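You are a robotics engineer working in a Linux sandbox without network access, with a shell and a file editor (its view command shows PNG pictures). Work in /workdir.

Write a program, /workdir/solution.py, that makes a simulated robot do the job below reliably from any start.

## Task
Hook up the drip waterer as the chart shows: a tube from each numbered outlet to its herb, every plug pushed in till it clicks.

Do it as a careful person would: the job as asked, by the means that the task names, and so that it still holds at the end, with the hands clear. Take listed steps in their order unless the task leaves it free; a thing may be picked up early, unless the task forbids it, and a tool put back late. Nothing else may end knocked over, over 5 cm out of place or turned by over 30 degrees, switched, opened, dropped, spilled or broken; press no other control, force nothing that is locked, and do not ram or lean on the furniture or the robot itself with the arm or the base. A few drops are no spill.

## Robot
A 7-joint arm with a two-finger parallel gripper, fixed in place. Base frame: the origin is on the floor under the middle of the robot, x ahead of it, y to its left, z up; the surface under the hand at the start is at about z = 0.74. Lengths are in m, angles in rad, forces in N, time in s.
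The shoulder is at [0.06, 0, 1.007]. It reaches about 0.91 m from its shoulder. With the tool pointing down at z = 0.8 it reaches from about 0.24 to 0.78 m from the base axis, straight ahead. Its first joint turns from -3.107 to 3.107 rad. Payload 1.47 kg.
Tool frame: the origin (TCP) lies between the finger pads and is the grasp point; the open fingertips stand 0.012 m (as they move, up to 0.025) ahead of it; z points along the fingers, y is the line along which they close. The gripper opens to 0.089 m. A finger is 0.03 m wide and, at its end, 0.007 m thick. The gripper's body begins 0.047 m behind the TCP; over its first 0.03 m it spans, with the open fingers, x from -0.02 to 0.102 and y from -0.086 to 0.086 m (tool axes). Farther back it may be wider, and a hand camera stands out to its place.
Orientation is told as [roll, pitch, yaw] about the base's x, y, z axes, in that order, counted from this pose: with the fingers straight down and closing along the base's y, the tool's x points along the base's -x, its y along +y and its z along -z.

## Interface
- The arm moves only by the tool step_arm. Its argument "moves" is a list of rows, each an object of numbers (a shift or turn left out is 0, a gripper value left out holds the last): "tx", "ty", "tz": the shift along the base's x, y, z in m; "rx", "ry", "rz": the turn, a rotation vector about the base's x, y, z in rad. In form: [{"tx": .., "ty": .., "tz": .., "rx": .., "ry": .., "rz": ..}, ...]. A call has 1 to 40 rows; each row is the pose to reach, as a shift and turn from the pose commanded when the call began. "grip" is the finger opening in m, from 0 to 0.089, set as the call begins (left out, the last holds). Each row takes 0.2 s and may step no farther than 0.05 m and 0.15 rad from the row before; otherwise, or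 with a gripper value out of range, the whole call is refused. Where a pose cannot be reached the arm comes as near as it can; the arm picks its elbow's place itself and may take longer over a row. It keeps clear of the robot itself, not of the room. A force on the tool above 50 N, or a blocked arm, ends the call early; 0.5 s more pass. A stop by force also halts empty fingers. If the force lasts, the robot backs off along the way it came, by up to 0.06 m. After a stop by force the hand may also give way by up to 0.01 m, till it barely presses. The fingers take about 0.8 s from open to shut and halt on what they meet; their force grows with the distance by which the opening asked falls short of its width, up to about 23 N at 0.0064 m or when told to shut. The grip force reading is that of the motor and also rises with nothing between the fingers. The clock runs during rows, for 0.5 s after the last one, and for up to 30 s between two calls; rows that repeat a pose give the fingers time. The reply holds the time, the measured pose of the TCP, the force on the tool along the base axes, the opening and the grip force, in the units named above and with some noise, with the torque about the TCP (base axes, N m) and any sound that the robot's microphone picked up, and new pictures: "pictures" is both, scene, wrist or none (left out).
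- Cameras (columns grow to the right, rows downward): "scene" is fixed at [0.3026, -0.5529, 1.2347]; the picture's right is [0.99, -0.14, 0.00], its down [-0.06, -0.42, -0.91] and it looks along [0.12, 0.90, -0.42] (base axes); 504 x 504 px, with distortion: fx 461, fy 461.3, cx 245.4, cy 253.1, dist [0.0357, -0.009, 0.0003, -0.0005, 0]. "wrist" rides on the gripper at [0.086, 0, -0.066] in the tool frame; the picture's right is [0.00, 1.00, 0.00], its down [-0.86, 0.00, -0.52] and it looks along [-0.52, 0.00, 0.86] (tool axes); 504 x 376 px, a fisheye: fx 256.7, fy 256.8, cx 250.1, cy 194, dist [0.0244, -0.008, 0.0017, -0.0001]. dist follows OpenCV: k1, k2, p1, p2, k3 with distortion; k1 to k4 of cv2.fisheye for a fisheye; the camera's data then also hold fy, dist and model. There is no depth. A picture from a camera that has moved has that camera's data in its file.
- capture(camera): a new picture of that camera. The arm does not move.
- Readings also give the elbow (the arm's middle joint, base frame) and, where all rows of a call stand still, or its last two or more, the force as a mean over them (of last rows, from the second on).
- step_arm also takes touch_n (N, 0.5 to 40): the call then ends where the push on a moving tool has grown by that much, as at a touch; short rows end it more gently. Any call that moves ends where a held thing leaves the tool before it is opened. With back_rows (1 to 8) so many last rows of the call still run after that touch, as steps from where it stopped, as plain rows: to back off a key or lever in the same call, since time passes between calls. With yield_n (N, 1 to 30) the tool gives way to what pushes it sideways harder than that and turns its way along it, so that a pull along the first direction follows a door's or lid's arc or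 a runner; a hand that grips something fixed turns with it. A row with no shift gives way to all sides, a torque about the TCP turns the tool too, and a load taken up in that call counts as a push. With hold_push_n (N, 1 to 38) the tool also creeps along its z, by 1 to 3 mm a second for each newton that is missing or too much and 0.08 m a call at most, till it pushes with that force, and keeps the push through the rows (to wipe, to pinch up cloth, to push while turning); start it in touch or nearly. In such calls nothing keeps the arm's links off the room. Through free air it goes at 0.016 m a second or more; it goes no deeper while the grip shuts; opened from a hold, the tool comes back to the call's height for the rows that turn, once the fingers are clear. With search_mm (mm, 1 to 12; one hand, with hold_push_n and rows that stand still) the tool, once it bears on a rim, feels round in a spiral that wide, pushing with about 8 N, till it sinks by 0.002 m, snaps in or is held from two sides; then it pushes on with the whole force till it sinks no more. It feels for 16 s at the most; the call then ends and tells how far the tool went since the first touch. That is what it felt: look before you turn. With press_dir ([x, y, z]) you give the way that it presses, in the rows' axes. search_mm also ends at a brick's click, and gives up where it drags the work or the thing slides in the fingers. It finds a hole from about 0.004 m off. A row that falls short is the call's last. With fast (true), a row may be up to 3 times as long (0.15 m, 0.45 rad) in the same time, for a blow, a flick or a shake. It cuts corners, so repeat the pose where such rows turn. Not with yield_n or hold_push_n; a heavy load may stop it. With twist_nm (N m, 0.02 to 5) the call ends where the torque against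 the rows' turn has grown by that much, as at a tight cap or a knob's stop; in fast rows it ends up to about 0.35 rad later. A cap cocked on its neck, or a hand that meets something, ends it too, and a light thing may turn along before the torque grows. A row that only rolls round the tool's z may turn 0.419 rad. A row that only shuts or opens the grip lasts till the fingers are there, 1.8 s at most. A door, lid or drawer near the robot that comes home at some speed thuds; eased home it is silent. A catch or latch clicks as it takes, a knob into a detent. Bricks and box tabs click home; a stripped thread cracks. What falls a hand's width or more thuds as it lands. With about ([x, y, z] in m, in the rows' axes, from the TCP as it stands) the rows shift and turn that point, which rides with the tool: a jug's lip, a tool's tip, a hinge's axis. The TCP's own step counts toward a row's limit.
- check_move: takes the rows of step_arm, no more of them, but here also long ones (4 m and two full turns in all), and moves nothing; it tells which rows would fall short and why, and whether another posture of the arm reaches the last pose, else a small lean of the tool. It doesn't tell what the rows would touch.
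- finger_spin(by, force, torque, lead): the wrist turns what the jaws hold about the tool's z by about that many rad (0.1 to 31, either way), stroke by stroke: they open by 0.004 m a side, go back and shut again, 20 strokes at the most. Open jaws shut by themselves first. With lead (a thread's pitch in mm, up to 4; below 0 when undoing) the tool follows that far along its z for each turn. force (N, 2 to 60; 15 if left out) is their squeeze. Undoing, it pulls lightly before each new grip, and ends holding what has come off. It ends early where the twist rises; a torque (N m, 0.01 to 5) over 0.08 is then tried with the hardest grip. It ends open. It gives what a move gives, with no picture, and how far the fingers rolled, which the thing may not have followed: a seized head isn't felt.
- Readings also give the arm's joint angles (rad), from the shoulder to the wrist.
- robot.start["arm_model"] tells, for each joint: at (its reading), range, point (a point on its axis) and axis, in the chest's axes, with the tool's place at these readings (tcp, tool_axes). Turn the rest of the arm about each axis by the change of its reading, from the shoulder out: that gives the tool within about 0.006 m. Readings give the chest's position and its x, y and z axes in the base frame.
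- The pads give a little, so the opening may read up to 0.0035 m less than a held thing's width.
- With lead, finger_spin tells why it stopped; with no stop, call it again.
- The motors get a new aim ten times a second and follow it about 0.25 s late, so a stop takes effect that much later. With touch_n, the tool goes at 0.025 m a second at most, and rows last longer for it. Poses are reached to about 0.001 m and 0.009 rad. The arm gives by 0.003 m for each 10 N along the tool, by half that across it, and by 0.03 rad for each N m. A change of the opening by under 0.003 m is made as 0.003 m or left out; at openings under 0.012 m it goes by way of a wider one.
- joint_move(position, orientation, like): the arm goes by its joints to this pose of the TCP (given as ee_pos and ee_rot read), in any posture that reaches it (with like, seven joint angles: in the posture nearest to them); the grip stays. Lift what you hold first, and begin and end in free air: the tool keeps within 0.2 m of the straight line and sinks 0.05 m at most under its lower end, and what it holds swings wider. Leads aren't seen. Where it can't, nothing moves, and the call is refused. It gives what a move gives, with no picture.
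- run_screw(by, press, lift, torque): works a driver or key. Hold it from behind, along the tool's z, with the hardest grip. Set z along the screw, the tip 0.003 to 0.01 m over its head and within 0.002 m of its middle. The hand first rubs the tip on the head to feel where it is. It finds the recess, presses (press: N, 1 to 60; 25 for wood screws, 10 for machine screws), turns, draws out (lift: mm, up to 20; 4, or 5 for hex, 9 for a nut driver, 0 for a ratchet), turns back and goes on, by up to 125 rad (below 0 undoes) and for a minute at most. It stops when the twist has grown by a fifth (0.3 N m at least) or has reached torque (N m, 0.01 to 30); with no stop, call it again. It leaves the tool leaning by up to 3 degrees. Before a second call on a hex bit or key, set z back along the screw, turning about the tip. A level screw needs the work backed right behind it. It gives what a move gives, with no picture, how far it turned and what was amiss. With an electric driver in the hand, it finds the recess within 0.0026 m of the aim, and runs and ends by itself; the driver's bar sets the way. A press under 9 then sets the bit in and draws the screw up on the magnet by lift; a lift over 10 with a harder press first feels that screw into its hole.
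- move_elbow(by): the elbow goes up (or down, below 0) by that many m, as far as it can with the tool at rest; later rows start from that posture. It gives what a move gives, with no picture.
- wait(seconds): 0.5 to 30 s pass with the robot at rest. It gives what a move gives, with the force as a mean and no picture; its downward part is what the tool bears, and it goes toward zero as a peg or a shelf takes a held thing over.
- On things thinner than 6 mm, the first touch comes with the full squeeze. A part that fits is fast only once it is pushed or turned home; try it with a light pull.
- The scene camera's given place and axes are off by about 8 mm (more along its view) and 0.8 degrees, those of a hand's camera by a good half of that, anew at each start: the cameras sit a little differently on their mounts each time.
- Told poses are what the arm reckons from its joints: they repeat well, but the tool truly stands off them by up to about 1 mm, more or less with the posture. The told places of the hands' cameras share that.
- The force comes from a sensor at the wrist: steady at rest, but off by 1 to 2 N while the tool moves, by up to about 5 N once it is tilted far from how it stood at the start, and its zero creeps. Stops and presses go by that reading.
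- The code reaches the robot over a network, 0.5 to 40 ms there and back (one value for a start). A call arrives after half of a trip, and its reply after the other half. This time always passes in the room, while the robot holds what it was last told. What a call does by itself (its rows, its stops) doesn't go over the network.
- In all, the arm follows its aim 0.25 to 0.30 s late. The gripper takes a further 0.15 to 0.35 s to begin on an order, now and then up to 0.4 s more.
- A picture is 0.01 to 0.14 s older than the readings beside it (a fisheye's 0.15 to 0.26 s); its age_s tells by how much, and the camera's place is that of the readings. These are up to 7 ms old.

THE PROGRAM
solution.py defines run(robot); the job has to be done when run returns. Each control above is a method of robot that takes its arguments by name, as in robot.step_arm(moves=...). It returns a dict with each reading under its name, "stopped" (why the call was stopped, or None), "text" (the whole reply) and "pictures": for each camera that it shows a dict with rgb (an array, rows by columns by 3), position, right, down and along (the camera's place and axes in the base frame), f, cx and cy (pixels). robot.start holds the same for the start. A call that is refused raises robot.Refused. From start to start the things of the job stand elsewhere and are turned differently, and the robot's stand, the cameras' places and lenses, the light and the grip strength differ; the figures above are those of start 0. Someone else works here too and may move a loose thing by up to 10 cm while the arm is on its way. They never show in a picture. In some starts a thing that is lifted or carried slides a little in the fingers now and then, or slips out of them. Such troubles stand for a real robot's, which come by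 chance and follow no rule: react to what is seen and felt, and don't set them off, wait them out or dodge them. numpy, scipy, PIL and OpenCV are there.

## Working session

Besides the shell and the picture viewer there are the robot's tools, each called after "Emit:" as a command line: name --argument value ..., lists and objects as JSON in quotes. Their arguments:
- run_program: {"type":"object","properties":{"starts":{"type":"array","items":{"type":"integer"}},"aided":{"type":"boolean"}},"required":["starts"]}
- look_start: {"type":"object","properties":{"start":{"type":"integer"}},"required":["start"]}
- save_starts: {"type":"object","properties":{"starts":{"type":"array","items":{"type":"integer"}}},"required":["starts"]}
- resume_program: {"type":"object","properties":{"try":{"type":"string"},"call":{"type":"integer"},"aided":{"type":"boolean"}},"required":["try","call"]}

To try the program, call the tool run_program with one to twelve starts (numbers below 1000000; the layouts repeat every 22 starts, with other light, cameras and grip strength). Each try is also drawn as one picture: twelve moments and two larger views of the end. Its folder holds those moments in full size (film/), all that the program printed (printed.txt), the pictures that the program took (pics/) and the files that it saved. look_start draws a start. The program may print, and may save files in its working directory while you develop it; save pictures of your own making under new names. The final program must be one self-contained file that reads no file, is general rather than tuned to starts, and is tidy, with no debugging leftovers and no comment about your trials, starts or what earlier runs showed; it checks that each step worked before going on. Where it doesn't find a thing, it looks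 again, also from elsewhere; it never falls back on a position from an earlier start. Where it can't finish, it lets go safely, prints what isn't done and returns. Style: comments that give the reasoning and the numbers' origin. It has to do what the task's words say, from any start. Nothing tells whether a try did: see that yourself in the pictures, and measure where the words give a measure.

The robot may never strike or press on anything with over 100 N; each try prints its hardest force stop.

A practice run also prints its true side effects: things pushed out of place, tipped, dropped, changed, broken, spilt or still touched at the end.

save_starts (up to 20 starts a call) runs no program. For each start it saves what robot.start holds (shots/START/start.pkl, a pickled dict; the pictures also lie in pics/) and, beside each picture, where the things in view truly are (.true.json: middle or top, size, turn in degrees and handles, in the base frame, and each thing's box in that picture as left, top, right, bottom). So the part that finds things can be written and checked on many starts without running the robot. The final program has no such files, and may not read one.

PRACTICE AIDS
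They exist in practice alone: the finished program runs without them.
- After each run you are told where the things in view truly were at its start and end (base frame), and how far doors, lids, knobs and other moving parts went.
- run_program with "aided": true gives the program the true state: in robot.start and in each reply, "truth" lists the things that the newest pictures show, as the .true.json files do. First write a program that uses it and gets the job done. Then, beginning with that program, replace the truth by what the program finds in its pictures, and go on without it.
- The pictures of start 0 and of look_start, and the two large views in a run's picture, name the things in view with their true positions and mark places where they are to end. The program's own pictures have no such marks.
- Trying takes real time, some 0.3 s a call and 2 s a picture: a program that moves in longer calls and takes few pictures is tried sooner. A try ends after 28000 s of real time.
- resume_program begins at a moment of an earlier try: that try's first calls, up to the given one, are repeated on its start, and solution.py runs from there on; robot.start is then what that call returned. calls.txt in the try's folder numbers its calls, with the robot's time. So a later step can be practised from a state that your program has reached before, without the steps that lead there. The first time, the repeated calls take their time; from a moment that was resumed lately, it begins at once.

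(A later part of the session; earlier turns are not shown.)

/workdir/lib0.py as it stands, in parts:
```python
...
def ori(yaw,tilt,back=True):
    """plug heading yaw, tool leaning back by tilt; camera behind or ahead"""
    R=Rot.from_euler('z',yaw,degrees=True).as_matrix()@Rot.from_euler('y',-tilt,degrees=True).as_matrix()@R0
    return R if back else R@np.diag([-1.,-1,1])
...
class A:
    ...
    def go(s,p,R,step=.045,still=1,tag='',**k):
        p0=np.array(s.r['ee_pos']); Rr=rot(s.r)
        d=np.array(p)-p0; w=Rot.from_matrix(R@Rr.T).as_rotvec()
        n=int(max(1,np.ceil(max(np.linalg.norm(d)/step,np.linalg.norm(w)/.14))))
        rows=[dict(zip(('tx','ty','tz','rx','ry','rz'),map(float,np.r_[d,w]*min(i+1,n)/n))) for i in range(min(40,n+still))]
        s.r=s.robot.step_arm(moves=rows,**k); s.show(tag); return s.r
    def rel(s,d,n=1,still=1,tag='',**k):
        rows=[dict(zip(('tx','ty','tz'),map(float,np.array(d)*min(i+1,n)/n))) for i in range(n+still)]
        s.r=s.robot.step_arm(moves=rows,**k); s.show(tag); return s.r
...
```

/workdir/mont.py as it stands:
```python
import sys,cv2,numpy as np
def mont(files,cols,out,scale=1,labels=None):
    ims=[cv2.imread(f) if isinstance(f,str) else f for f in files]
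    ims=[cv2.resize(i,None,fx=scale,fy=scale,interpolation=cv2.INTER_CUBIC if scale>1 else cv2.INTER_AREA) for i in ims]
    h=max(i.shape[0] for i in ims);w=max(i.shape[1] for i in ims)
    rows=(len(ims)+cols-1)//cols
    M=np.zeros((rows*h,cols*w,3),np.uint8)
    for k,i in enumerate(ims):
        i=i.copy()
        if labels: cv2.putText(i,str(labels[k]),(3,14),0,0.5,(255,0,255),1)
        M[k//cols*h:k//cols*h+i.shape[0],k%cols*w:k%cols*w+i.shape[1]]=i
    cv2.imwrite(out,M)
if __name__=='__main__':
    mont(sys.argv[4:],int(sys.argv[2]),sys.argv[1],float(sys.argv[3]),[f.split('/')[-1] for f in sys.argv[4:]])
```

Emit:
resume_program --try "007_start0" --call 15

```text
start 0: the program ran to its end; ended at 57 s after 23 calls; force stops 0; side effects: drip tube b is still touched; picture: runs/008_start0/film.png
truly, at the start (base frame, m): drip tube middle [0.283, 0.233, 0.743]; tube plug middle [0.245, 0.529, 0.747], turned 9.0 degrees; tube plug middle [0.302, -0.064, 0.747], turned -176.0 degrees; drip tube middle [0.259, 0.435, 0.745]; tube plug middle [0.278, 0.731, 0.747], turned 3.0 degrees; tube plug middle [0.237, 0.138, 0.747], turned -180.0 degrees; drip tube middle [0.327, 0.364, 0.743]; tube plug middle [0.343, 0.662, 0.747], turned -3.0 degrees; tube plug middle [0.312, 0.066, 0.747], turned 177.0 degrees; drip tube middle [0.374, 0.219, 0.743]; tube plug middle [0.357, 0.517, 0.747], turned 3.0 degrees; tube plug middle [0.391, -0.079, 0.747], turned -176.0 degrees; drip tube middle [0.405, 0.284, 0.743]; tube plug middle [0.394, 0.582, 0.747], turned 2.0 degrees; tube plug middle [0.415, -0.015, 0.747], turned -177.0 degrees; drip waterer middle [0.578, 0.358, 0.816], turned -86.0 degrees
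truly, at the end (base frame, m): drip tube middle [0.291, 0.357, 0.757]; tube plug middle [0.233, 0.613, 0.748], turned 11.0 degrees; tube plug middle [0.479, 0.272, 0.802], turned -122.0 degrees; drip tube middle [0.256, 0.435, 0.745]; tube plug middle [0.279, 0.732, 0.748], turned 2.0 degrees; tube plug middle [0.238, 0.139, 0.748], turned -178.0 degrees; drip tube middle [0.327, 0.364, 0.743]; tube plug middle [0.343, 0.662, 0.747], turned -3.0 degrees; tube plug middle [0.312, 0.066, 0.747], turned 177.0 degrees; drip tube middle [0.374, 0.219, 0.743]; tube plug middle [0.357, 0.517, 0.747], turned 3.0 degrees; tube plug middle [0.391, -0.079, 0.747], turned -176.0 degrees; drip tube middle [0.405, 0.284, 0.743]; tube plug middle [0.394, 0.582, 0.747], turned 2.0 degrees; tube plug middle [0.415, -0.015, 0.747], turned -177.0 degrees; drip waterer middle [0.578, 0.358, 0.816], turned -86.0 degrees
0 -0.0137 [0.4582, 0.2706, 0.8198] [-0.007, 0.0, 0.065] [-0.04, -0.51, -0.47] None None
1 -0.0131 [0.4587, 0.2709, 0.8198] [-0.007, 0.0, 0.066] [-0.25, -0.47, -0.33] None None
2 -0.012 [0.4598, 0.2709, 0.8197] [-0.007, 0.0, 0.066] [-0.09, -0.43, -0.56] None None
3 -0.0111 [0.4607, 0.2717, 0.8196] [-0.007, 0.0, 0.066] [0.17, -0.44, -0.55] None None
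4 -0.0097 [0.4621, 0.2715, 0.8196] [-0.007, 0.0, 0.066] [0.42, -0.35, -0.51] None None
5 -0.0089 [0.4629, 0.2713, 0.8196] [-0.007, 0.0, 0.066] [0.31, -0.63, -0.44] None None
6 -0.0077 [0.4642, 0.2709, 0.8203] [-0.007, -0.002, 0.065] [-0.13, -1.35, 1.19] None None
7 -0.0072 [0.4647, 0.271, 0.8204] [-0.009, 0.002, 0.063] [-1.05, -2.43, 1.39] None None
8 -0.0067 [0.4651, 0.2711, 0.8204] [-0.009, 0.0, 0.063] [-2.03, -3.06, 2.82] None None
9 -0.0067 [0.4651, 0.2711, 0.8205] [-0.009, 0.002, 0.063] [-2.15, -2.92, 1.71] None None
10 -0.0058 [0.466, 0.2711, 0.8203] [-0.011, 0.004, 0.065] [-3.13, -3.02, 1.95] None None
11 -0.0054 [0.4664, 0.2711, 0.8203] [-0.011, 0.004, 0.065] [-4.07, -3.42, 2.53] None None
12 -0.0039 [0.4679, 0.2714, 0.8202] [-0.01, 0.002, 0.063] [-4.68, -4.79, 4.38] None None
13 -0.0039 [0.4679, 0.2713, 0.8202] [-0.01, 0.002, 0.065] [-5.18, -4.02, 4.37] None None
14 -0.0034 [0.4684, 0.2714, 0.8202] [-0.011, 0.004, 0.063] [-6.43, -5.07, 5.06] None None
15 -0.0027 [0.4691, 0.2715, 0.8202] [-0.012, 0.005, 0.063] [-8.4, -5.28, 5.88] None None
16 -0.0026 [0.4692, 0.2716, 0.8202] [-0.012, 0.005, 0.063] [-9.16, -5.47, 6.2] None None
17 -0.0021 [0.4697, 0.2714, 0.8202] [-0.012, 0.007, 0.065] [-10.65, -5.62, 6.73] None None
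18 -0.0015 [0.4703, 0.2713, 0.8204] [-0.012, 0.008, 0.065] [-12.63, -5.97, 7.4] None None
19 -0.0014 [0.4704, 0.2713, 0.8204] [-0.012, 0.008, 0.065] [-13.5, -6.17, 7.75] None None
20 0.0007 [0.4725, 0.2714, 0.8206] [-0.014, 0.009, 0.063] [-12.44, -6.67, 7.71] None None
21 0.0015 [0.4733, 0.2717, 0.8207] [-0.012, 0.009, 0.064] [-12.59, -5.79, 7.53] snap None
dict_keys(['stopped', 'text', 'clock', 'ee_pos', 'ee_rot', 'wrist_force', 'mean force', 'moment', 'opening', 'finger_force', 'joint angles', 'elbow', "joints allow a turn about the tool's z of", 'chest position', 'chest axes', 'heard', 'pictures'])
```

```bash
cd /workdir; cat >> lib0.py <<'E'
def hd(a): return np.array([np.cos(np.radians(a)),np.sin(np.radians(a)),0])
def pick(a,c,h):
    c=np.array(c); sh=c+hd(h)*0.0115
    p=sh-hd(h)*0.0175; p[2]=0.80
    a.go(p+[0,0,.1],ori(h,0),grip=0.024)
    p[2]=0.772; a.go(p,ori(h,0))
    a.rel([0,0,-.015],n=10,touch_n=3,tag='touch')
    a.rel([0,0,0.001],tag='up')
    a.rel([0,0,0.0],tag='close',grip=0.0,still=5,pictures='wrist')
    return a.r['ee_pos'][2]-0.7475
def insert(a,S,h,dz):
    S=np.array(S); u=hd(h); p=S-u*(0.0175+0.012+0.004)+[0,0,dz]
    a.go(p-u*.02+[0,0,.04],ori(h,0))
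    a.go(p,ori(h,0),still=3,pictures='wrist'); a.v=False
    F0=np.array(a.r['mean force']); F=F0*0
    for i in range(30):
        lat=F-u*(F@u)
        r=a.rel(u*.001+lat*0.0002,still=2); F=np.array(r['mean force'])-F0
        d=np.array(r['ee_pos'])-S
        print(i,'%.4f %.4f %.4f'%(d@u+.0175,d@hd(h+90),d[2]-dz),np.round([F@u,F@hd(h+90),F[2]],1),r.get('heard'))
        if r.get('heard') or F@u<-20: break
    a.v=True
    a.rel(-u*.002,still=2,tag='pull')
    a.rel([0,0,0],grip=0.022,still=4,tag='open',pictures='wrist')
    a.rel(np.array([0,0,.07]),n=3,pictures='both')
E
cat > solution.py <<'E'
import sys; sys.path.insert(0,'/workdir')
from lib0 import *
def run(robot):
    a=A(robot)
    W=dict(pictures='both',still=2)
    a.go([.38,.45,1.0],ori(-90,0)); a.go([.38,.45,1.0],ori(-180,0)); a.go([.38,.45,1.0],ori(-268,0))
    dz=pick(a,[0.394,0.582,.747],92)
    a.go([.39,.57,.85],ori(92,0))
    c=np.array([.33,.40,1.05])
    for h in range(90,361,45):
        a.go(c+hd(h)*.08,ori(h,0),**W)
    a.go([.40,.33,.90],ori(3.5,0),**W)
    insert(a,[0.487,0.3124,0.8017],3.5,dz)
    a.go([.40,.2,1.05],ori(-10,0),**W)
E
```

```text
(no output)
```

Emit:
run_program --starts '[0]'

```text
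start 0: the program ran to its end; ended at 73 s after 47 calls; force stops 0; side effects: none; picture: runs/009_start0/film.png
truly, at the start (base frame, m): drip tube middle [0.283, 0.233, 0.743]; tube plug middle [0.245, 0.529, 0.747], turned 9.0 degrees; tube plug middle [0.302, -0.064, 0.747], turned -176.0 degrees; drip tube middle [0.259, 0.435, 0.745]; tube plug middle [0.278, 0.731, 0.747], turned 3.0 degrees; tube plug middle [0.237, 0.138, 0.747], turned -180.0 degrees; drip tube middle [0.327, 0.364, 0.743]; tube plug middle [0.343, 0.662, 0.747], turned -3.0 degrees; tube plug middle [0.312, 0.066, 0.747], turned 177.0 degrees; drip tube middle [0.374, 0.219, 0.743]; tube plug middle [0.357, 0.517, 0.747], turned 3.0 degrees; tube plug middle [0.391, -0.079, 0.747], turned -176.0 degrees; drip tube middle [0.405, 0.284, 0.743]; tube plug middle [0.394, 0.582, 0.747], turned 2.0 degrees; tube plug middle [0.415, -0.015, 0.747], turned -177.0 degrees; drip waterer middle [0.578, 0.358, 0.816], turned -86.0 degrees
truly, at the end (base frame, m): drip tube middle [0.283, 0.233, 0.743]; tube plug middle [0.245, 0.529, 0.747], turned 9.0 degrees; tube plug middle [0.302, -0.064, 0.747], turned -176.0 degrees; drip tube middle [0.259, 0.435, 0.745]; tube plug middle [0.278, 0.731, 0.747], turned 3.0 degrees; tube plug middle [0.237, 0.138, 0.747], turned -180.0 degrees; drip tube middle [0.327, 0.364, 0.743]; tube plug middle [0.343, 0.662, 0.747], turned -3.0 degrees; tube plug middle [0.311, 0.066, 0.747], turned 177.0 degrees; drip tube middle [0.374, 0.218, 0.743]; tube plug middle [0.357, 0.517, 0.747], turned 3.0 degrees; tube plug middle [0.391, -0.079, 0.747], turned -177.0 degrees; drip tube middle [0.358, 0.29, 0.774]; tube plug middle [0.476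, 0.312, 0.803], turned -143.0 degrees; tube plug middle [0.44, 0.088, 0.748], turned -160.0 degrees; long herb box middle [0.542, 0.033, 0.826], turned -97.0 degrees
0.22, -0.65, 1.58, 0.14, 1.39, -2.38] None ['mean force: [0.19, -0.3, -0.47]']
 35.8 [0.3994, 0.3297, 0.8997] [0.002, 0.007, 0.059] F [0.3, -0.4, -0.5] M [0.06, 0.04, -0.01] 0.0147 23.9 [1.37, 0.11, -0.61, 2.13, 0.09, 0.92, -2.5] None ['mean force: [0.42, -0.54, -0.8]']
 36.9 [0.4344, 0.3094, 0.86] [0.0, -0.002, 0.068] F [0.3, 0.0, -0.6] M [0.0, 0.05, 0.0] 0.0147 22.9 [1.34, 0.24, -0.67, 2.13, 0.2, 0.83, -2.66] None []
 38.3 [0.4532, 0.3102, 0.8208] [0.0, -0.002, 0.059] F [0.2, -0.5, -0.4] M [0.09, 0.02, -0.01] 0.0147 22.7 [1.26, 0.37, -0.62, 2.1, 0.31, 0.76, -2.75] None ['mean force: [0.5, -0.22, -0.66]']
0 -0.0156 -0.0003 0.0003 [-0.1 -0.2  0.1] None
1 -0.0143 0.0004 0.0004 [-0.3  0.2  0.5] None
2 -0.0135 0.0001 0.0003 [-0.1  0.4  0.3] None
3 -0.0124 0.0000 0.0002 [-0.1  0.2  0.5] None
4 -0.0115 -0.0002 0.0013 [-0.1  0.1  0.5] None
5 -0.0102 0.0008 0.0013 [-0.2 -0.   0.4] None
6 -0.0092 0.0001 0.0010 [-0.3 -0.2  0.3] None
7 -0.0087 0.0000 0.0005 [-1.4 -0.3 -0.5] None
8 -0.0081 -0.0000 0.0006 [-2.3 -0.2  0.2] None
9 -0.0071 0.0000 0.0007 [-4.1 -0.9  1.3] None
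10 -0.0070 -0.0002 0.0008 [-4.4  0.2 -0.4] None
11 -0.0055 -0.0001 0.0008 [-4.8 -0.6 -0. ] None
12 -0.0055 -0.0002 0.0008 [-4.6  0.  -0.2] None
13 -0.0046 -0.0002 0.0009 [-5.8 -1.3  0.7] None
14 -0.0045 -0.0003 0.0009 [-6.6 -0.3  0.8] None
15 -0.0038 0.0000 0.0007 [-8.4 -1.3  2. ] None
16 -0.0035 -0.0001 0.0008 [-10.   -0.2   2.2] None
17 -0.0034 -0.0001 0.0008 [-9.5  0.4  0.6] None
18 -0.0030 -0.0001 0.0008 [-11.5  -0.8   1.7] None
19 -0.0025 -0.0001 0.0008 [-13.6  -0.9   2.3] None
20 -0.0023 -0.0002 0.0009 [-14.4  -1.1   2.6] None
21 -0.0019 -0.0002 0.0010 [-14.7  -1.    1.1] None
22 -0.0019 -0.0002 0.0012 [-16.3   0.1   1.3] None
23 0.0010 -0.0002 0.0009 [-13.7  -0.6  -0.3] snap
pull 67.2 [0.4704, 0.3112, 0.8211] [-0.002, 0.012, 0.063] F [-8.2, 0.0, -2.9] M [0.04, 0.23, 0.0] 0.0147 22.7 [1.2, 0.42, -0.59, 2.02, 0.33, 0.8, -2.79] None ['mean force: [-8.25, 0.05, -2.83]']
open 69.6 [0.4704, 0.3112, 0.8212] [-0.002, 0.014, 0.061] F [0.1, -0.3, 0.2] M [0.03, 0.02, 0.0] 0.0216 0.0 [1.2, 0.42, -0.59, 2.02, 0.33, 0.8, -2.78] None ['mean force: [-0.11, -0.32, -0.08]']
 70.9 [0.4754, 0.3102, 0.8947] [0.002, -0.002, 0.063] F [0.1, -0.4, -0.6] M [0.06, 0.03, 0.0] 0.0216 0.1 [1.22, 0.28, -0.62, 1.96, 0.2, 0.96, -2.71] None []
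 72.9 [0.4, 0.1994, 1.0503] [0.0, 0.0, -0.181] F [0.0, -0.3, -0.3] M [0.04, 0.0, 0.0] 0.0216 0.0 [1.26, -0.37, -0.62, 2.09, -0.21, 1.36, -2.24] None ['mean force: [-0.18, -0.62, 0.06]']
```

```bash
cd /workdir; head -16 runs/009_start0/printed.txt | cut -c1-200 | sed 's/F \[.*\] M \[[^]]*\]//'; python3 mont.py v/a.png 4 1 $(ls runs/009_start0/pics/*scene.png | tail -n 10) $(ls runs/009_start0/pics/*wrist.png | tail -n 2)
```

```text
 3.1 [0.38, 0.4504, 0.9994] [-0.005, -0.002, -1.567]  0.0888 0.1 [0.97, 0.26, -0.03, 1.61, 0.01, 1.27, -0.63] None []
 6.3 [0.3804, 0.4496, 1.0006] [0.004, 0.003, 3.138]  0.0888 0.0 [1.14, 0.27, -0.21, 1.61, 0.05, 1.27, 0.92] None []
 9.3 [0.3802, 0.4501, 1.0004] [0.002, 0.002, 1.604]  0.0888 0.1 [1.24, 0.28, -0.34, 1.61, 0.09, 1.27, 2.43] None []
 11.0 [0.3933, 0.5761, 0.9001] [0.0, -0.006, 1.604]  0.0243 0.0 [1.22, 0.78, -0.3, 1.14, 0.22, 1.25, 2.48] None []
 12.5 [0.3942, 0.5758, 0.7715] [-0.002, 0.004, 1.604]  0.0243 0.0 [1.22, 0.93, -0.26, 1.25, 0.25, 1.0, 2.46] None []
touch 14.5 [0.3941, 0.5758, 0.7648] [-0.002, 0.004, 1.604]  0.0243 0.3 [1.22, 0.94, -0.26, 1.25, 0.25, 0.98, 2.46] stopped in row 7: the force on the tool changed
up 15.4 [0.3944, 0.5757, 0.7662] [-0.002, 0.004, 1.604]  0.0243 0.1 [1.22, 0.94, -0.26, 1.25, 0.25, 0.99, 2.46] None []
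close 17.6 [0.3944, 0.5757, 0.7661] [-0.002, 0.004, 1.609]  0.0147 23.2 [1.22, 0.94, -0.26, 1.25, 0.25, 0.99, 2.45] None ['mean force: [0.46, 0.07, 0.1]']
 18.8 [0.3899, 0.5703, 0.8501] [-0.004, 0.004, 1.611]  0.0147 23.3 [1.23, 0.79, -0.28, 1.25, 0.22, 1.13, 2.47] None []
 20.9 [0.3302, 0.4794, 1.0498] [0.003, -0.003, 1.564]  0.0147 22.9 [1.33, 0.26, -0.33, 1.49, 0.09, 1.4, 2.58] None ['mean force: [0.04, -0.73, 0.12]']
 23.1 [0.2732, 0.4572, 1.0502] [0.002, 0.001, 2.358]  0.0147 22.8 [1.34, 0.09, -0.22, 1.7, 0.02, 1.36, 1.9] None ['mean force: [0.09, -0.5, -0.56]']
 25.3 [0.2501, 0.3998, 1.0495] [0.003, -0.002, -3.142]  0.0147 22.9 [1.32, -0.12, -0.18, 1.94, -0.02, 1.33, 1.14] None ['mean force: [0.21, -0.58, -0.44]']
 27.4 [0.2738, 0.3434, 1.0501] [-0.005, -0.003, -2.362]  0.0153 23.2 [1.4, -0.27, -0.34, 2.06, -0.09, 1.34, 0.31] None ['mean force: [0.62, -0.35, -0.51]']
 29.6 [0.3295, 0.3198, 1.0502] [0.005, 0.002, -1.564]  0.0153 23.1 [1.46, -0.25, -0.52, 2.02, -0.13, 1.33, -0.6] None ['mean force: [0.34, -0.63, -0.16]']
 31.8 [0.3874, 0.3431, 1.0501] [-0.005, -0.002, -0.782]  0.0153 23.5 [1.46, -0.02, -0.64, 1.82, -0.01, 1.34, -1.54] None ['mean force: [0.3, -0.3, -0.49]']
 34.0 [0.4096, 0.4005, 1.0499] [0.0, 0.0, -0.007]  0.0153 23.2 [1.42, 0.22, -0.65, 1.58, 0.14, 1.39, -2.38] None ['mean force: [0.19, -0.3, -0.47]']
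```

View /workdir/v/a.png

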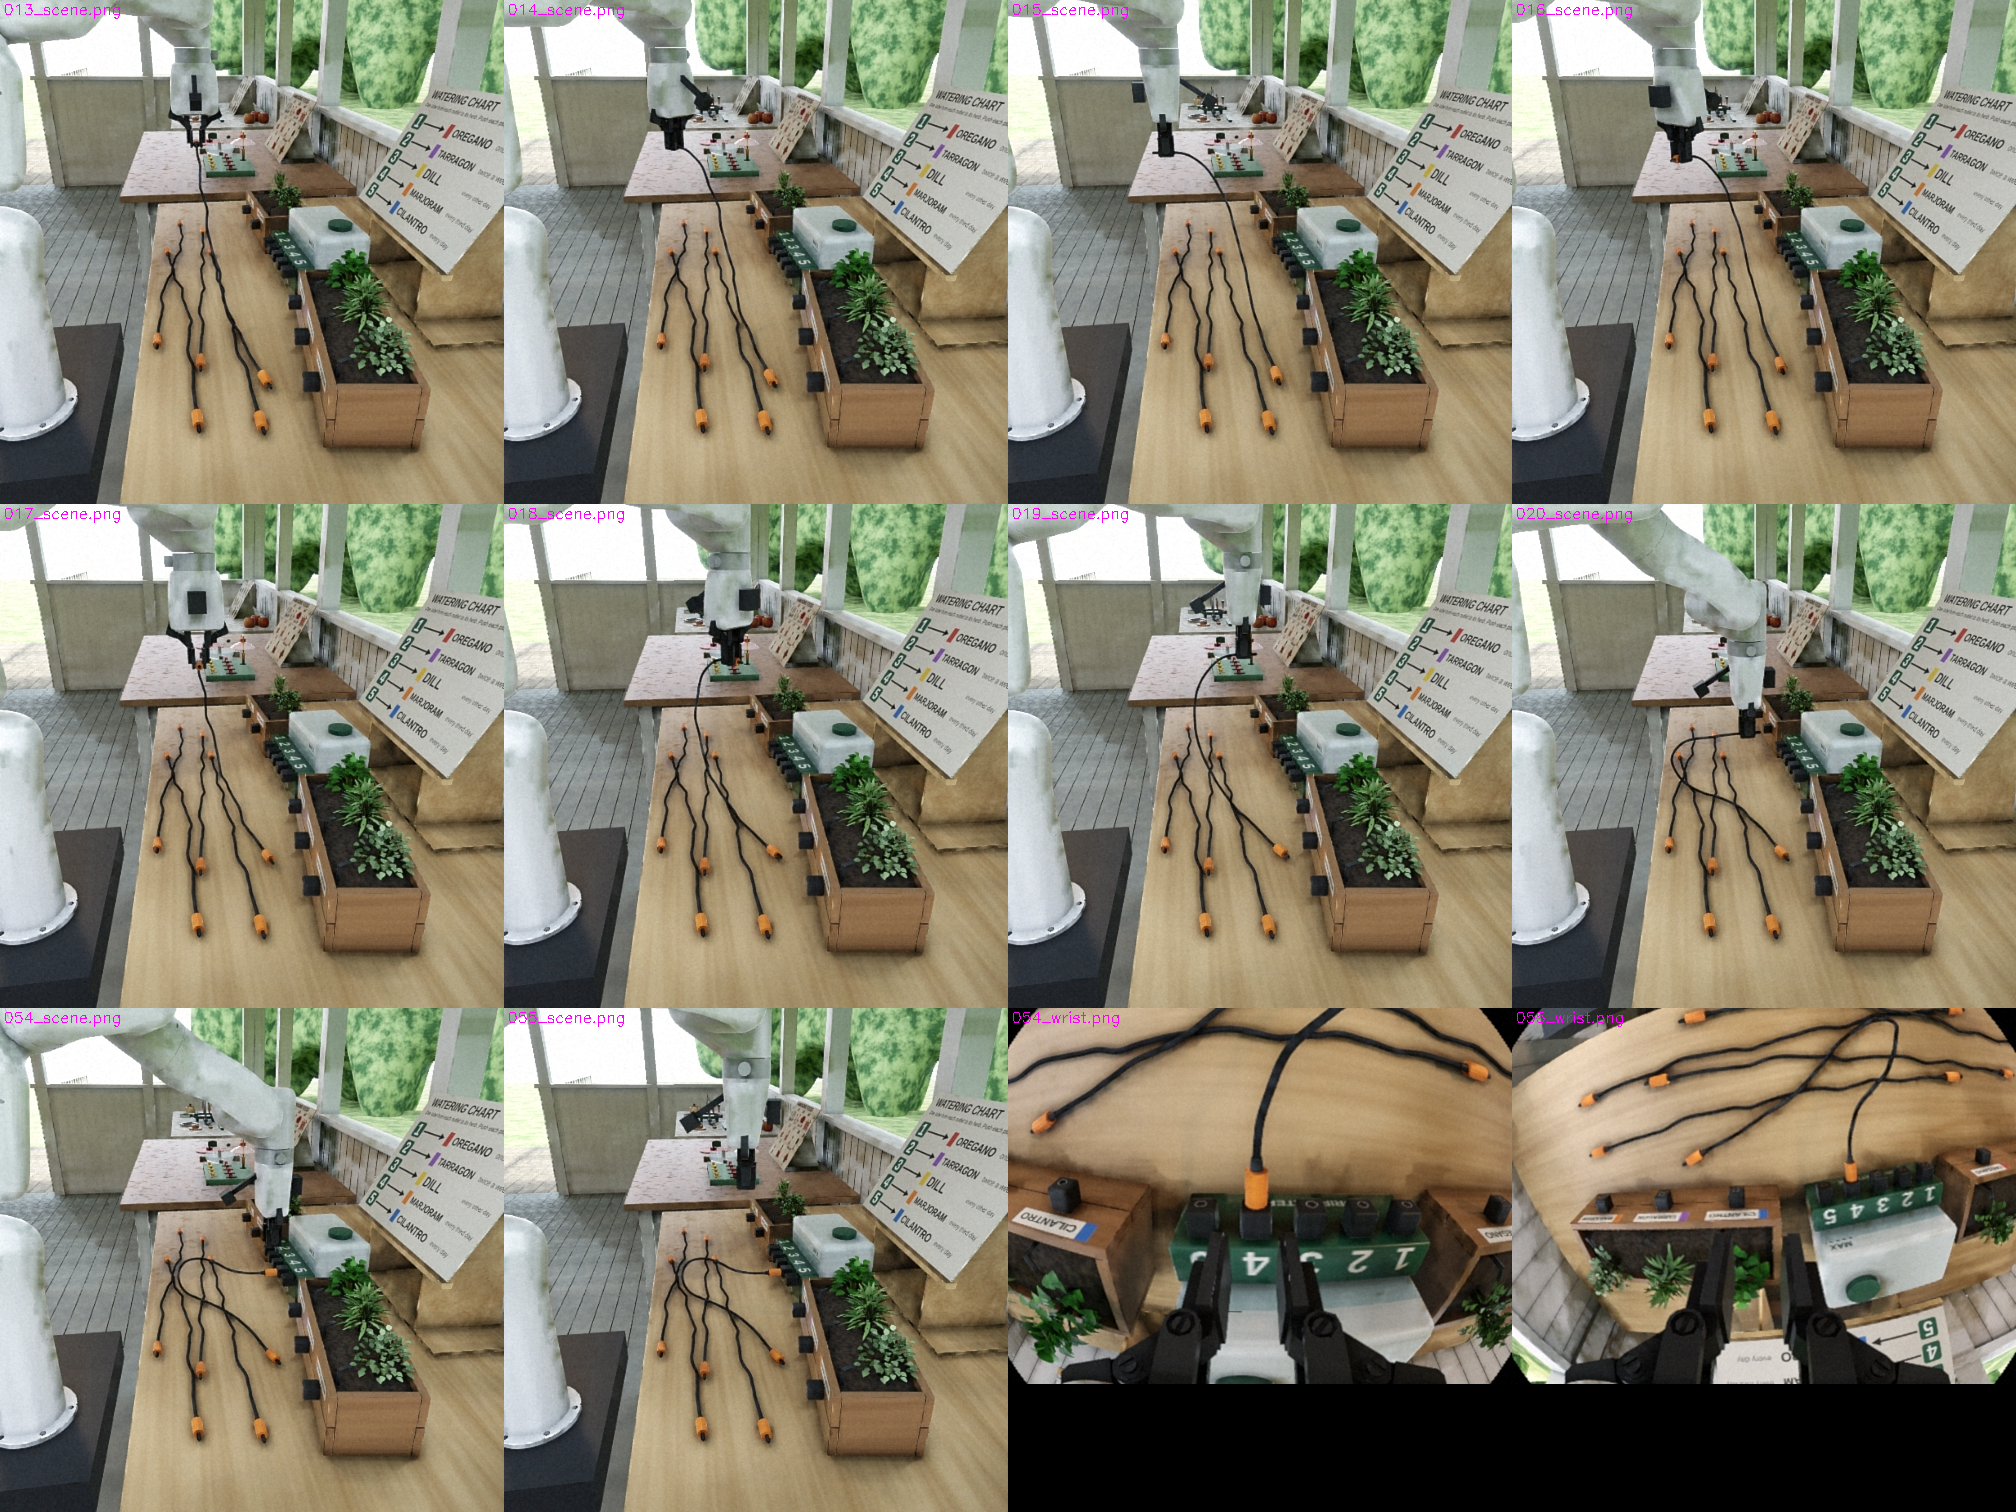

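```bash
cd /workdir; grep -n "38.3 s" runs/009_start0/calls.txt; cat > solution.py <<'E'
import sys; sys.path.insert(0,'/workdir')
from lib0 import *
def run(robot):
    a=A(robot); a.v=False
    S=np.array([0.487,0.3124,0.8017]);h=3.5;u=hd(h);v=hd(h+90);dz=0.0186+.0008
    for oy,oz in [(1.5,0),(2.5,0),(3.5,0),(5,0),(-2.5,0),(0,2),(0,3),(0,-2),(0,-3)]:
        p=S-u*(0.0175+0.012+0.003)+[0,0,dz+oz/1000]+v*oy/1000
        a.go(p,ori(h,0),still=3); F0=np.array(a.r['mean force']); out=[]
        for i in range(14):
            r=a.rel(u*.001,still=2); F=np.array(r['mean force'])-F0
            d=(np.array(r['ee_pos'])-S)*1000
            if np.linalg.norm(F)>1: out.append('%.1f,%.1f,%.1f|%.1f,%.1f,%.1f'%(d@u+17.5,d@v,d[2]-dz*1000,F@u,F@v,F[2]))
            if F@u<-6: break
        print(oy,oz,'  '.join(out))
        a.rel(-u*.014,n=3)
    a.v=True
    a.go([.40,.33,.80],ori(3.5,0))
    a.go([.40,.33,.767],ori(3.5,0))
    a.rel([0,0,0],grip=0.022,still=4,tag='open',pictures='wrist')
    a.go([.40,.33,.90],ori(3.5,0))
    # tube grip
    a.go([.34,.58,.90],ori(-90,0),grip=0.016)
    a.go([.34,.58,.80],ori(-90,0),pictures='wrist')
    a.go([.34,.58,.772],ori(-90,0))
    a.rel([0,0,-.015],n=10,touch_n=3,tag='touch')
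    a.rel([0,0,0.001],tag='up')
    a.rel([0,0,0.0],tag='close',grip=0.0,still=5,pictures='wrist')
    a.rel([0,0,0.08],n=3,tag='lift',pictures='both')
    a.go([.30,.48,.845],ori(-110,0),pictures='both')
    a.go([.30,.48,.767],ori(-110,0),pictures='both')
    a.rel([0,0,0],grip=0.016,still=4,tag='open')
    a.rel([0,0,0.15],n=4,tag='lift',pictures='both')
E
```

```text
19:19 38.3 s step_arm
```

Emit:
resume_program --try "009_start0" --call 19

```text
start 0: the program ran to its end; ended at 203 s after 134 calls; force stops 0; side effects: none; picture: runs/010_start0/film.png
truly, at the start (base frame, m): drip tube middle [0.283, 0.233, 0.743]; tube plug middle [0.245, 0.529, 0.747], turned 9.0 degrees; tube plug middle [0.302, -0.064, 0.747], turned -176.0 degrees; drip tube middle [0.259, 0.435, 0.745]; tube plug middle [0.278, 0.731, 0.747], turned 3.0 degrees; tube plug middle [0.237, 0.138, 0.747], turned -180.0 degrees; drip tube middle [0.327, 0.364, 0.743]; tube plug middle [0.343, 0.662, 0.747], turned -3.0 degrees; tube plug middle [0.312, 0.066, 0.747], turned 177.0 degrees; drip tube middle [0.374, 0.219, 0.743]; tube plug middle [0.357, 0.517, 0.747], turned 3.0 degrees; tube plug middle [0.391, -0.079, 0.747], turned -176.0 degrees; drip tube middle [0.405, 0.284, 0.743]; tube plug middle [0.394, 0.582, 0.747], turned 2.0 degrees; tube plug middle [0.415, -0.015, 0.747], turned -177.0 degrees; drip waterer middle [0.578, 0.358, 0.816], turned -86.0 degrees
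truly, at the end (base frame, m): drip tube middle [0.283, 0.233, 0.743]; tube plug middle [0.245, 0.529, 0.748], turned 8.0 degrees; tube plug middle [0.302, -0.064, 0.748], turned -176.0 degrees; drip tube middle [0.26, 0.435, 0.745]; tube plug middle [0.279, 0.731, 0.748], turned 3.0 degrees; tube plug middle [0.238, 0.138, 0.748], turned -180.0 degrees; drip tube middle [0.303, 0.268, 0.745]; tube plug middle [0.331, 0.559, 0.748], turned 160.0 degrees; tube plug middle [0.315, -0.029, 0.748], turned -2.0 degrees; drip tube middle [0.374, 0.219, 0.743]; tube plug middle [0.357, 0.517, 0.747], turned 3.0 degrees; tube plug middle [0.391, -0.08, 0.748], turned -177.0 degrees; drip tube middle [0.345, 0.236, 0.749]; tube plug middle [0.468, 0.422, 0.748], turned -71.0 degrees; tube plug middle [0.466, 0.015, 0.747], turned -126.0 degrees; short herb box middle [0.54, 0.624, 0.826], turned -86.0 degrees
42, -0.55, 2.22, 0.39, 0.6, -2.7] None []
open 183.5 [0.4003, 0.3293, 0.7668] [0.0, 0.0, 0.054] F [0.4, -0.1, -0.6] M [0.02, 0.06, 0.01] 0.0216 0.1 [1.33, 0.42, -0.55, 2.22, 0.39, 0.6, -2.7] None ['mean force: [0.34, -0.04, -0.5]']
 184.9 [0.4004, 0.3303, 0.9003] [0.002, 0.0, 0.063] F [0.5, 0.1, -0.9] M [-0.01, 0.08, 0.0] 0.0216 0.1 [1.4, 0.11, -0.64, 2.13, 0.09, 0.92, -2.5] None []
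 188.1 [0.34, 0.5804, 0.9004] [0.0, -0.007, -1.567] F [0.6, -0.4, 0.0] M [0.06, 0.07, 0.0] 0.0156 0.1 [1.56, 0.78, -0.68, 1.26, 0.48, 1.26, -0.7] None []
 189.4 [0.3399, 0.5795, 0.7995] [0.001, 0.007, -1.574] F [0.1, -0.5, -0.1] M [0.09, 0.02, 0.0] 0.0156 0.1 [1.57, 0.89, -0.65, 1.39, 0.58, 1.05, -0.75] None []
 190.4 [0.3398, 0.5798, 0.7717] [0.002, 0.0, -1.574] F [0.1, -0.1, -0.2] M [0.01, 0.01, 0.0] 0.0156 0.0 [1.56, 0.93, -0.62, 1.39, 0.58, 1.0, -0.76] None []
touch 192.2 [0.34, 0.5804, 0.7652] [0.002, 0.0, -1.574] F [0.5, -0.6, 0.2] M [0.06, 0.08, 0.01] 0.0156 0.2 [1.55, 0.95, -0.61, 1.38, 0.59, 1.0, -0.76] stopped in row 7: the force on the tool changed by as much as was asked; the commanded pose now lies on the row's line, as far along as the tool got ["stopped in row 7: the force on the tool changed by as much as was asked; the commanded pose now lies on the row's line, as far along as the tool got"]
up 193.2 [0.3401, 0.5804, 0.7662] [0.002, 0.0, -1.574] F [0.3, -0.5, -0.1] M [0.08, 0.05, 0.01] 0.0156 0.1 [1.55, 0.94, -0.61, 1.38, 0.59, 1.0, -0.76] None []
close 195.5 [0.3401, 0.5804, 0.7662] [0.002, 0.0, -1.574] F [0.4, -0.3, -0.1] M [0.06, 0.06, 0.01] 0.0051 22.4 [1.55, 0.94, -0.61, 1.38, 0.59, 1.0, -0.76] None ['mean force: [0.38, -0.3, -0.24]']
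lift 196.9 [0.3398, 0.5798, 0.8459] [0.002, 0.0, -1.574] F [0.8, -0.4, -0.4] M [0.06, 0.13, -0.01] 0.0051 23.1 [1.56, 0.82, -0.64, 1.35, 0.5, 1.13, -0.71] None []
 198.3 [0.2993, 0.4801, 0.8448] [-0.002, -0.003, -1.915] F [0.7, -0.3, -0.3] M [0.09, 0.09, 0.0] 0.0051 22.9 [1.86, 0.52, -0.85, 1.91, 0.49, 0.93, -0.45] None []
 199.4 [0.3011, 0.4802, 0.7676] [-0.001, 0.0, -1.922] F [0.6, 0.1, -0.5] M [0.01, 0.09, 0.0] 0.0051 22.9 [1.78, 0.67, -0.73, 1.93, 0.62, 0.78, -0.53] None []
open 201.4 [0.301, 0.4802, 0.7676] [-0.001, 0.0, -1.922] F [0.9, -0.2, -0.5] M [0.04, 0.13, 0.0] 0.0159 0.0 [1.78, 0.67, -0.73, 1.93, 0.62, 0.78, -0.53] None ['mean force: [0.7, -0.06, -0.61]']
lift 203.0 [0.3009, 0.4801, 0.9177] [-0.001, 0.0, -1.922] F [0.3, -0.1, 0.1] M [0.0, 0.04, 0.0] 0.0159 0.0 [1.92, 0.41, -0.93, 1.83, 0.37, 1.08, -0.37] None []
```

```bash
cd /workdir; head -9 runs/010_start0/printed.txt | cut -c1-260; python3 mont.py v/a.png 4 1 $(ls runs/010_start0/pics/*wrist.png | tail -n 5) $(ls runs/010_start0/pics/*scene.png | tail -n 4 | sed -n '1p;2p;4p')
```

```text
1.5 0 -9.5,2.1,0.1|-1.4,-1.1,0.1  -9.3,1.8,0.0|-2.7,-1.4,0.4  -7.6,0.8,-0.7|-2.7,-3.3,-0.1  -7.3,0.9,-0.6|-3.3,-3.7,-0.0  -6.8,0.8,-0.6|-4.7,-4.0,0.6  -6.4,0.9,-0.6|-5.7,-4.2,1.1  -5.0,0.9,-0.6|-5.0,-4.2,0.8  -5.0,0.9,-0.6|-6.0,-4.5,1.4
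2.5 0 -8.8,1.1,-0.9|-0.8,-2.0,0.2  -8.3,1.2,-0.8|-2.3,-3.4,-0.1  -8.3,1.1,-0.9|-2.8,-3.7,-0.0  -7.3,0.9,-0.9|-3.6,-3.4,0.5  -6.8,1.0,-0.9|-4.6,-3.6,0.8  -5.4,1.0,-1.0|-4.8,-3.1,1.0  -5.0,1.1,-1.0|-6.2,-3.9,3.0
3.5 0 -9.9,4.0,-0.4|-1.9,-0.4,-0.4  -9.1,2.5,-0.4|-4.3,-1.3,0.1  -8.1,1.4,-0.8|-3.0,-3.5,-1.0  -7.1,1.5,-0.7|-3.8,-4.0,-0.6  -6.8,1.5,-0.6|-4.6,-4.2,-0.1  -6.2,1.7,-0.6|-5.9,-4.3,0.1  -5.1,1.4,-0.6|-4.8,-3.9,-0.2  -4.7,1.4,-0.6|-6.4,-4.2,0.4
5 0 -10.2,4.1,-0.8|-1.3,-0.3,0.6  -10.3,4.3,-0.9|-3.6,-1.5,1.4  -10.2,4.3,-0.9|-4.7,-1.4,0.4  -10.2,4.3,-0.8|-6.7,-1.7,1.1
-2.5 0 -10.0,-1.6,0.1|-2.0,0.2,-0.1  -9.3,-0.9,-0.1|-3.1,1.1,-0.4  -8.1,0.1,-0.5|-0.8,3.0,-2.0  -7.8,0.2,-0.5|-2.1,2.7,-1.8  -6.8,0.4,-0.6|-3.6,2.4,-1.3  -6.5,0.4,-0.6|-4.6,2.3,-0.7  -5.9,0.1,-0.4|-5.7,2.6,-0.3  -4.8,0.1,-0.5|-4.6,2.7,-0.7  -4.3,0.1,-0.5|-6.2,
0 2 -8.8,0.1,1.1|-1.9,0.5,-1.7  -7.4,0.2,0.5|-2.8,-0.2,-3.6  -7.4,0.2,0.5|-2.8,-0.4,-3.8  -6.4,0.3,0.6|-4.9,-1.1,-2.0  -6.1,0.3,0.6|-5.6,-1.3,-1.7  -4.7,0.6,0.4|-4.9,-1.2,-1.6  -4.5,0.5,0.4|-5.7,-1.6,-1.1  -3.8,0.4,0.7|-6.9,-1.8,-0.6
0 3 -8.5,0.1,2.1|-0.9,0.3,-1.5  -8.0,0.1,2.0|-2.2,0.7,-2.7  -7.1,0.0,1.8|-3.2,0.7,-2.5  -6.8,-0.0,1.8|-4.5,0.6,-2.0  -6.6,0.2,1.8|-5.7,-1.0,-1.2  -6.4,0.5,1.9|-7.5,-1.4,-0.6
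0 -2 -9.8,0.3,-2.2|-3.2,-0.4,1.3  -9.8,0.3,-2.2|-5.1,-0.4,2.2  -9.8,0.3,-2.1|-7.0,-0.6,3.0
0 -3 -10.1,0.6,-3.8|-2.7,-0.4,-0.0  -10.1,0.6,-3.8|-5.1,-0.6,1.3  -10.1,0.6,-3.9|-7.0,-0.7,2.1
```

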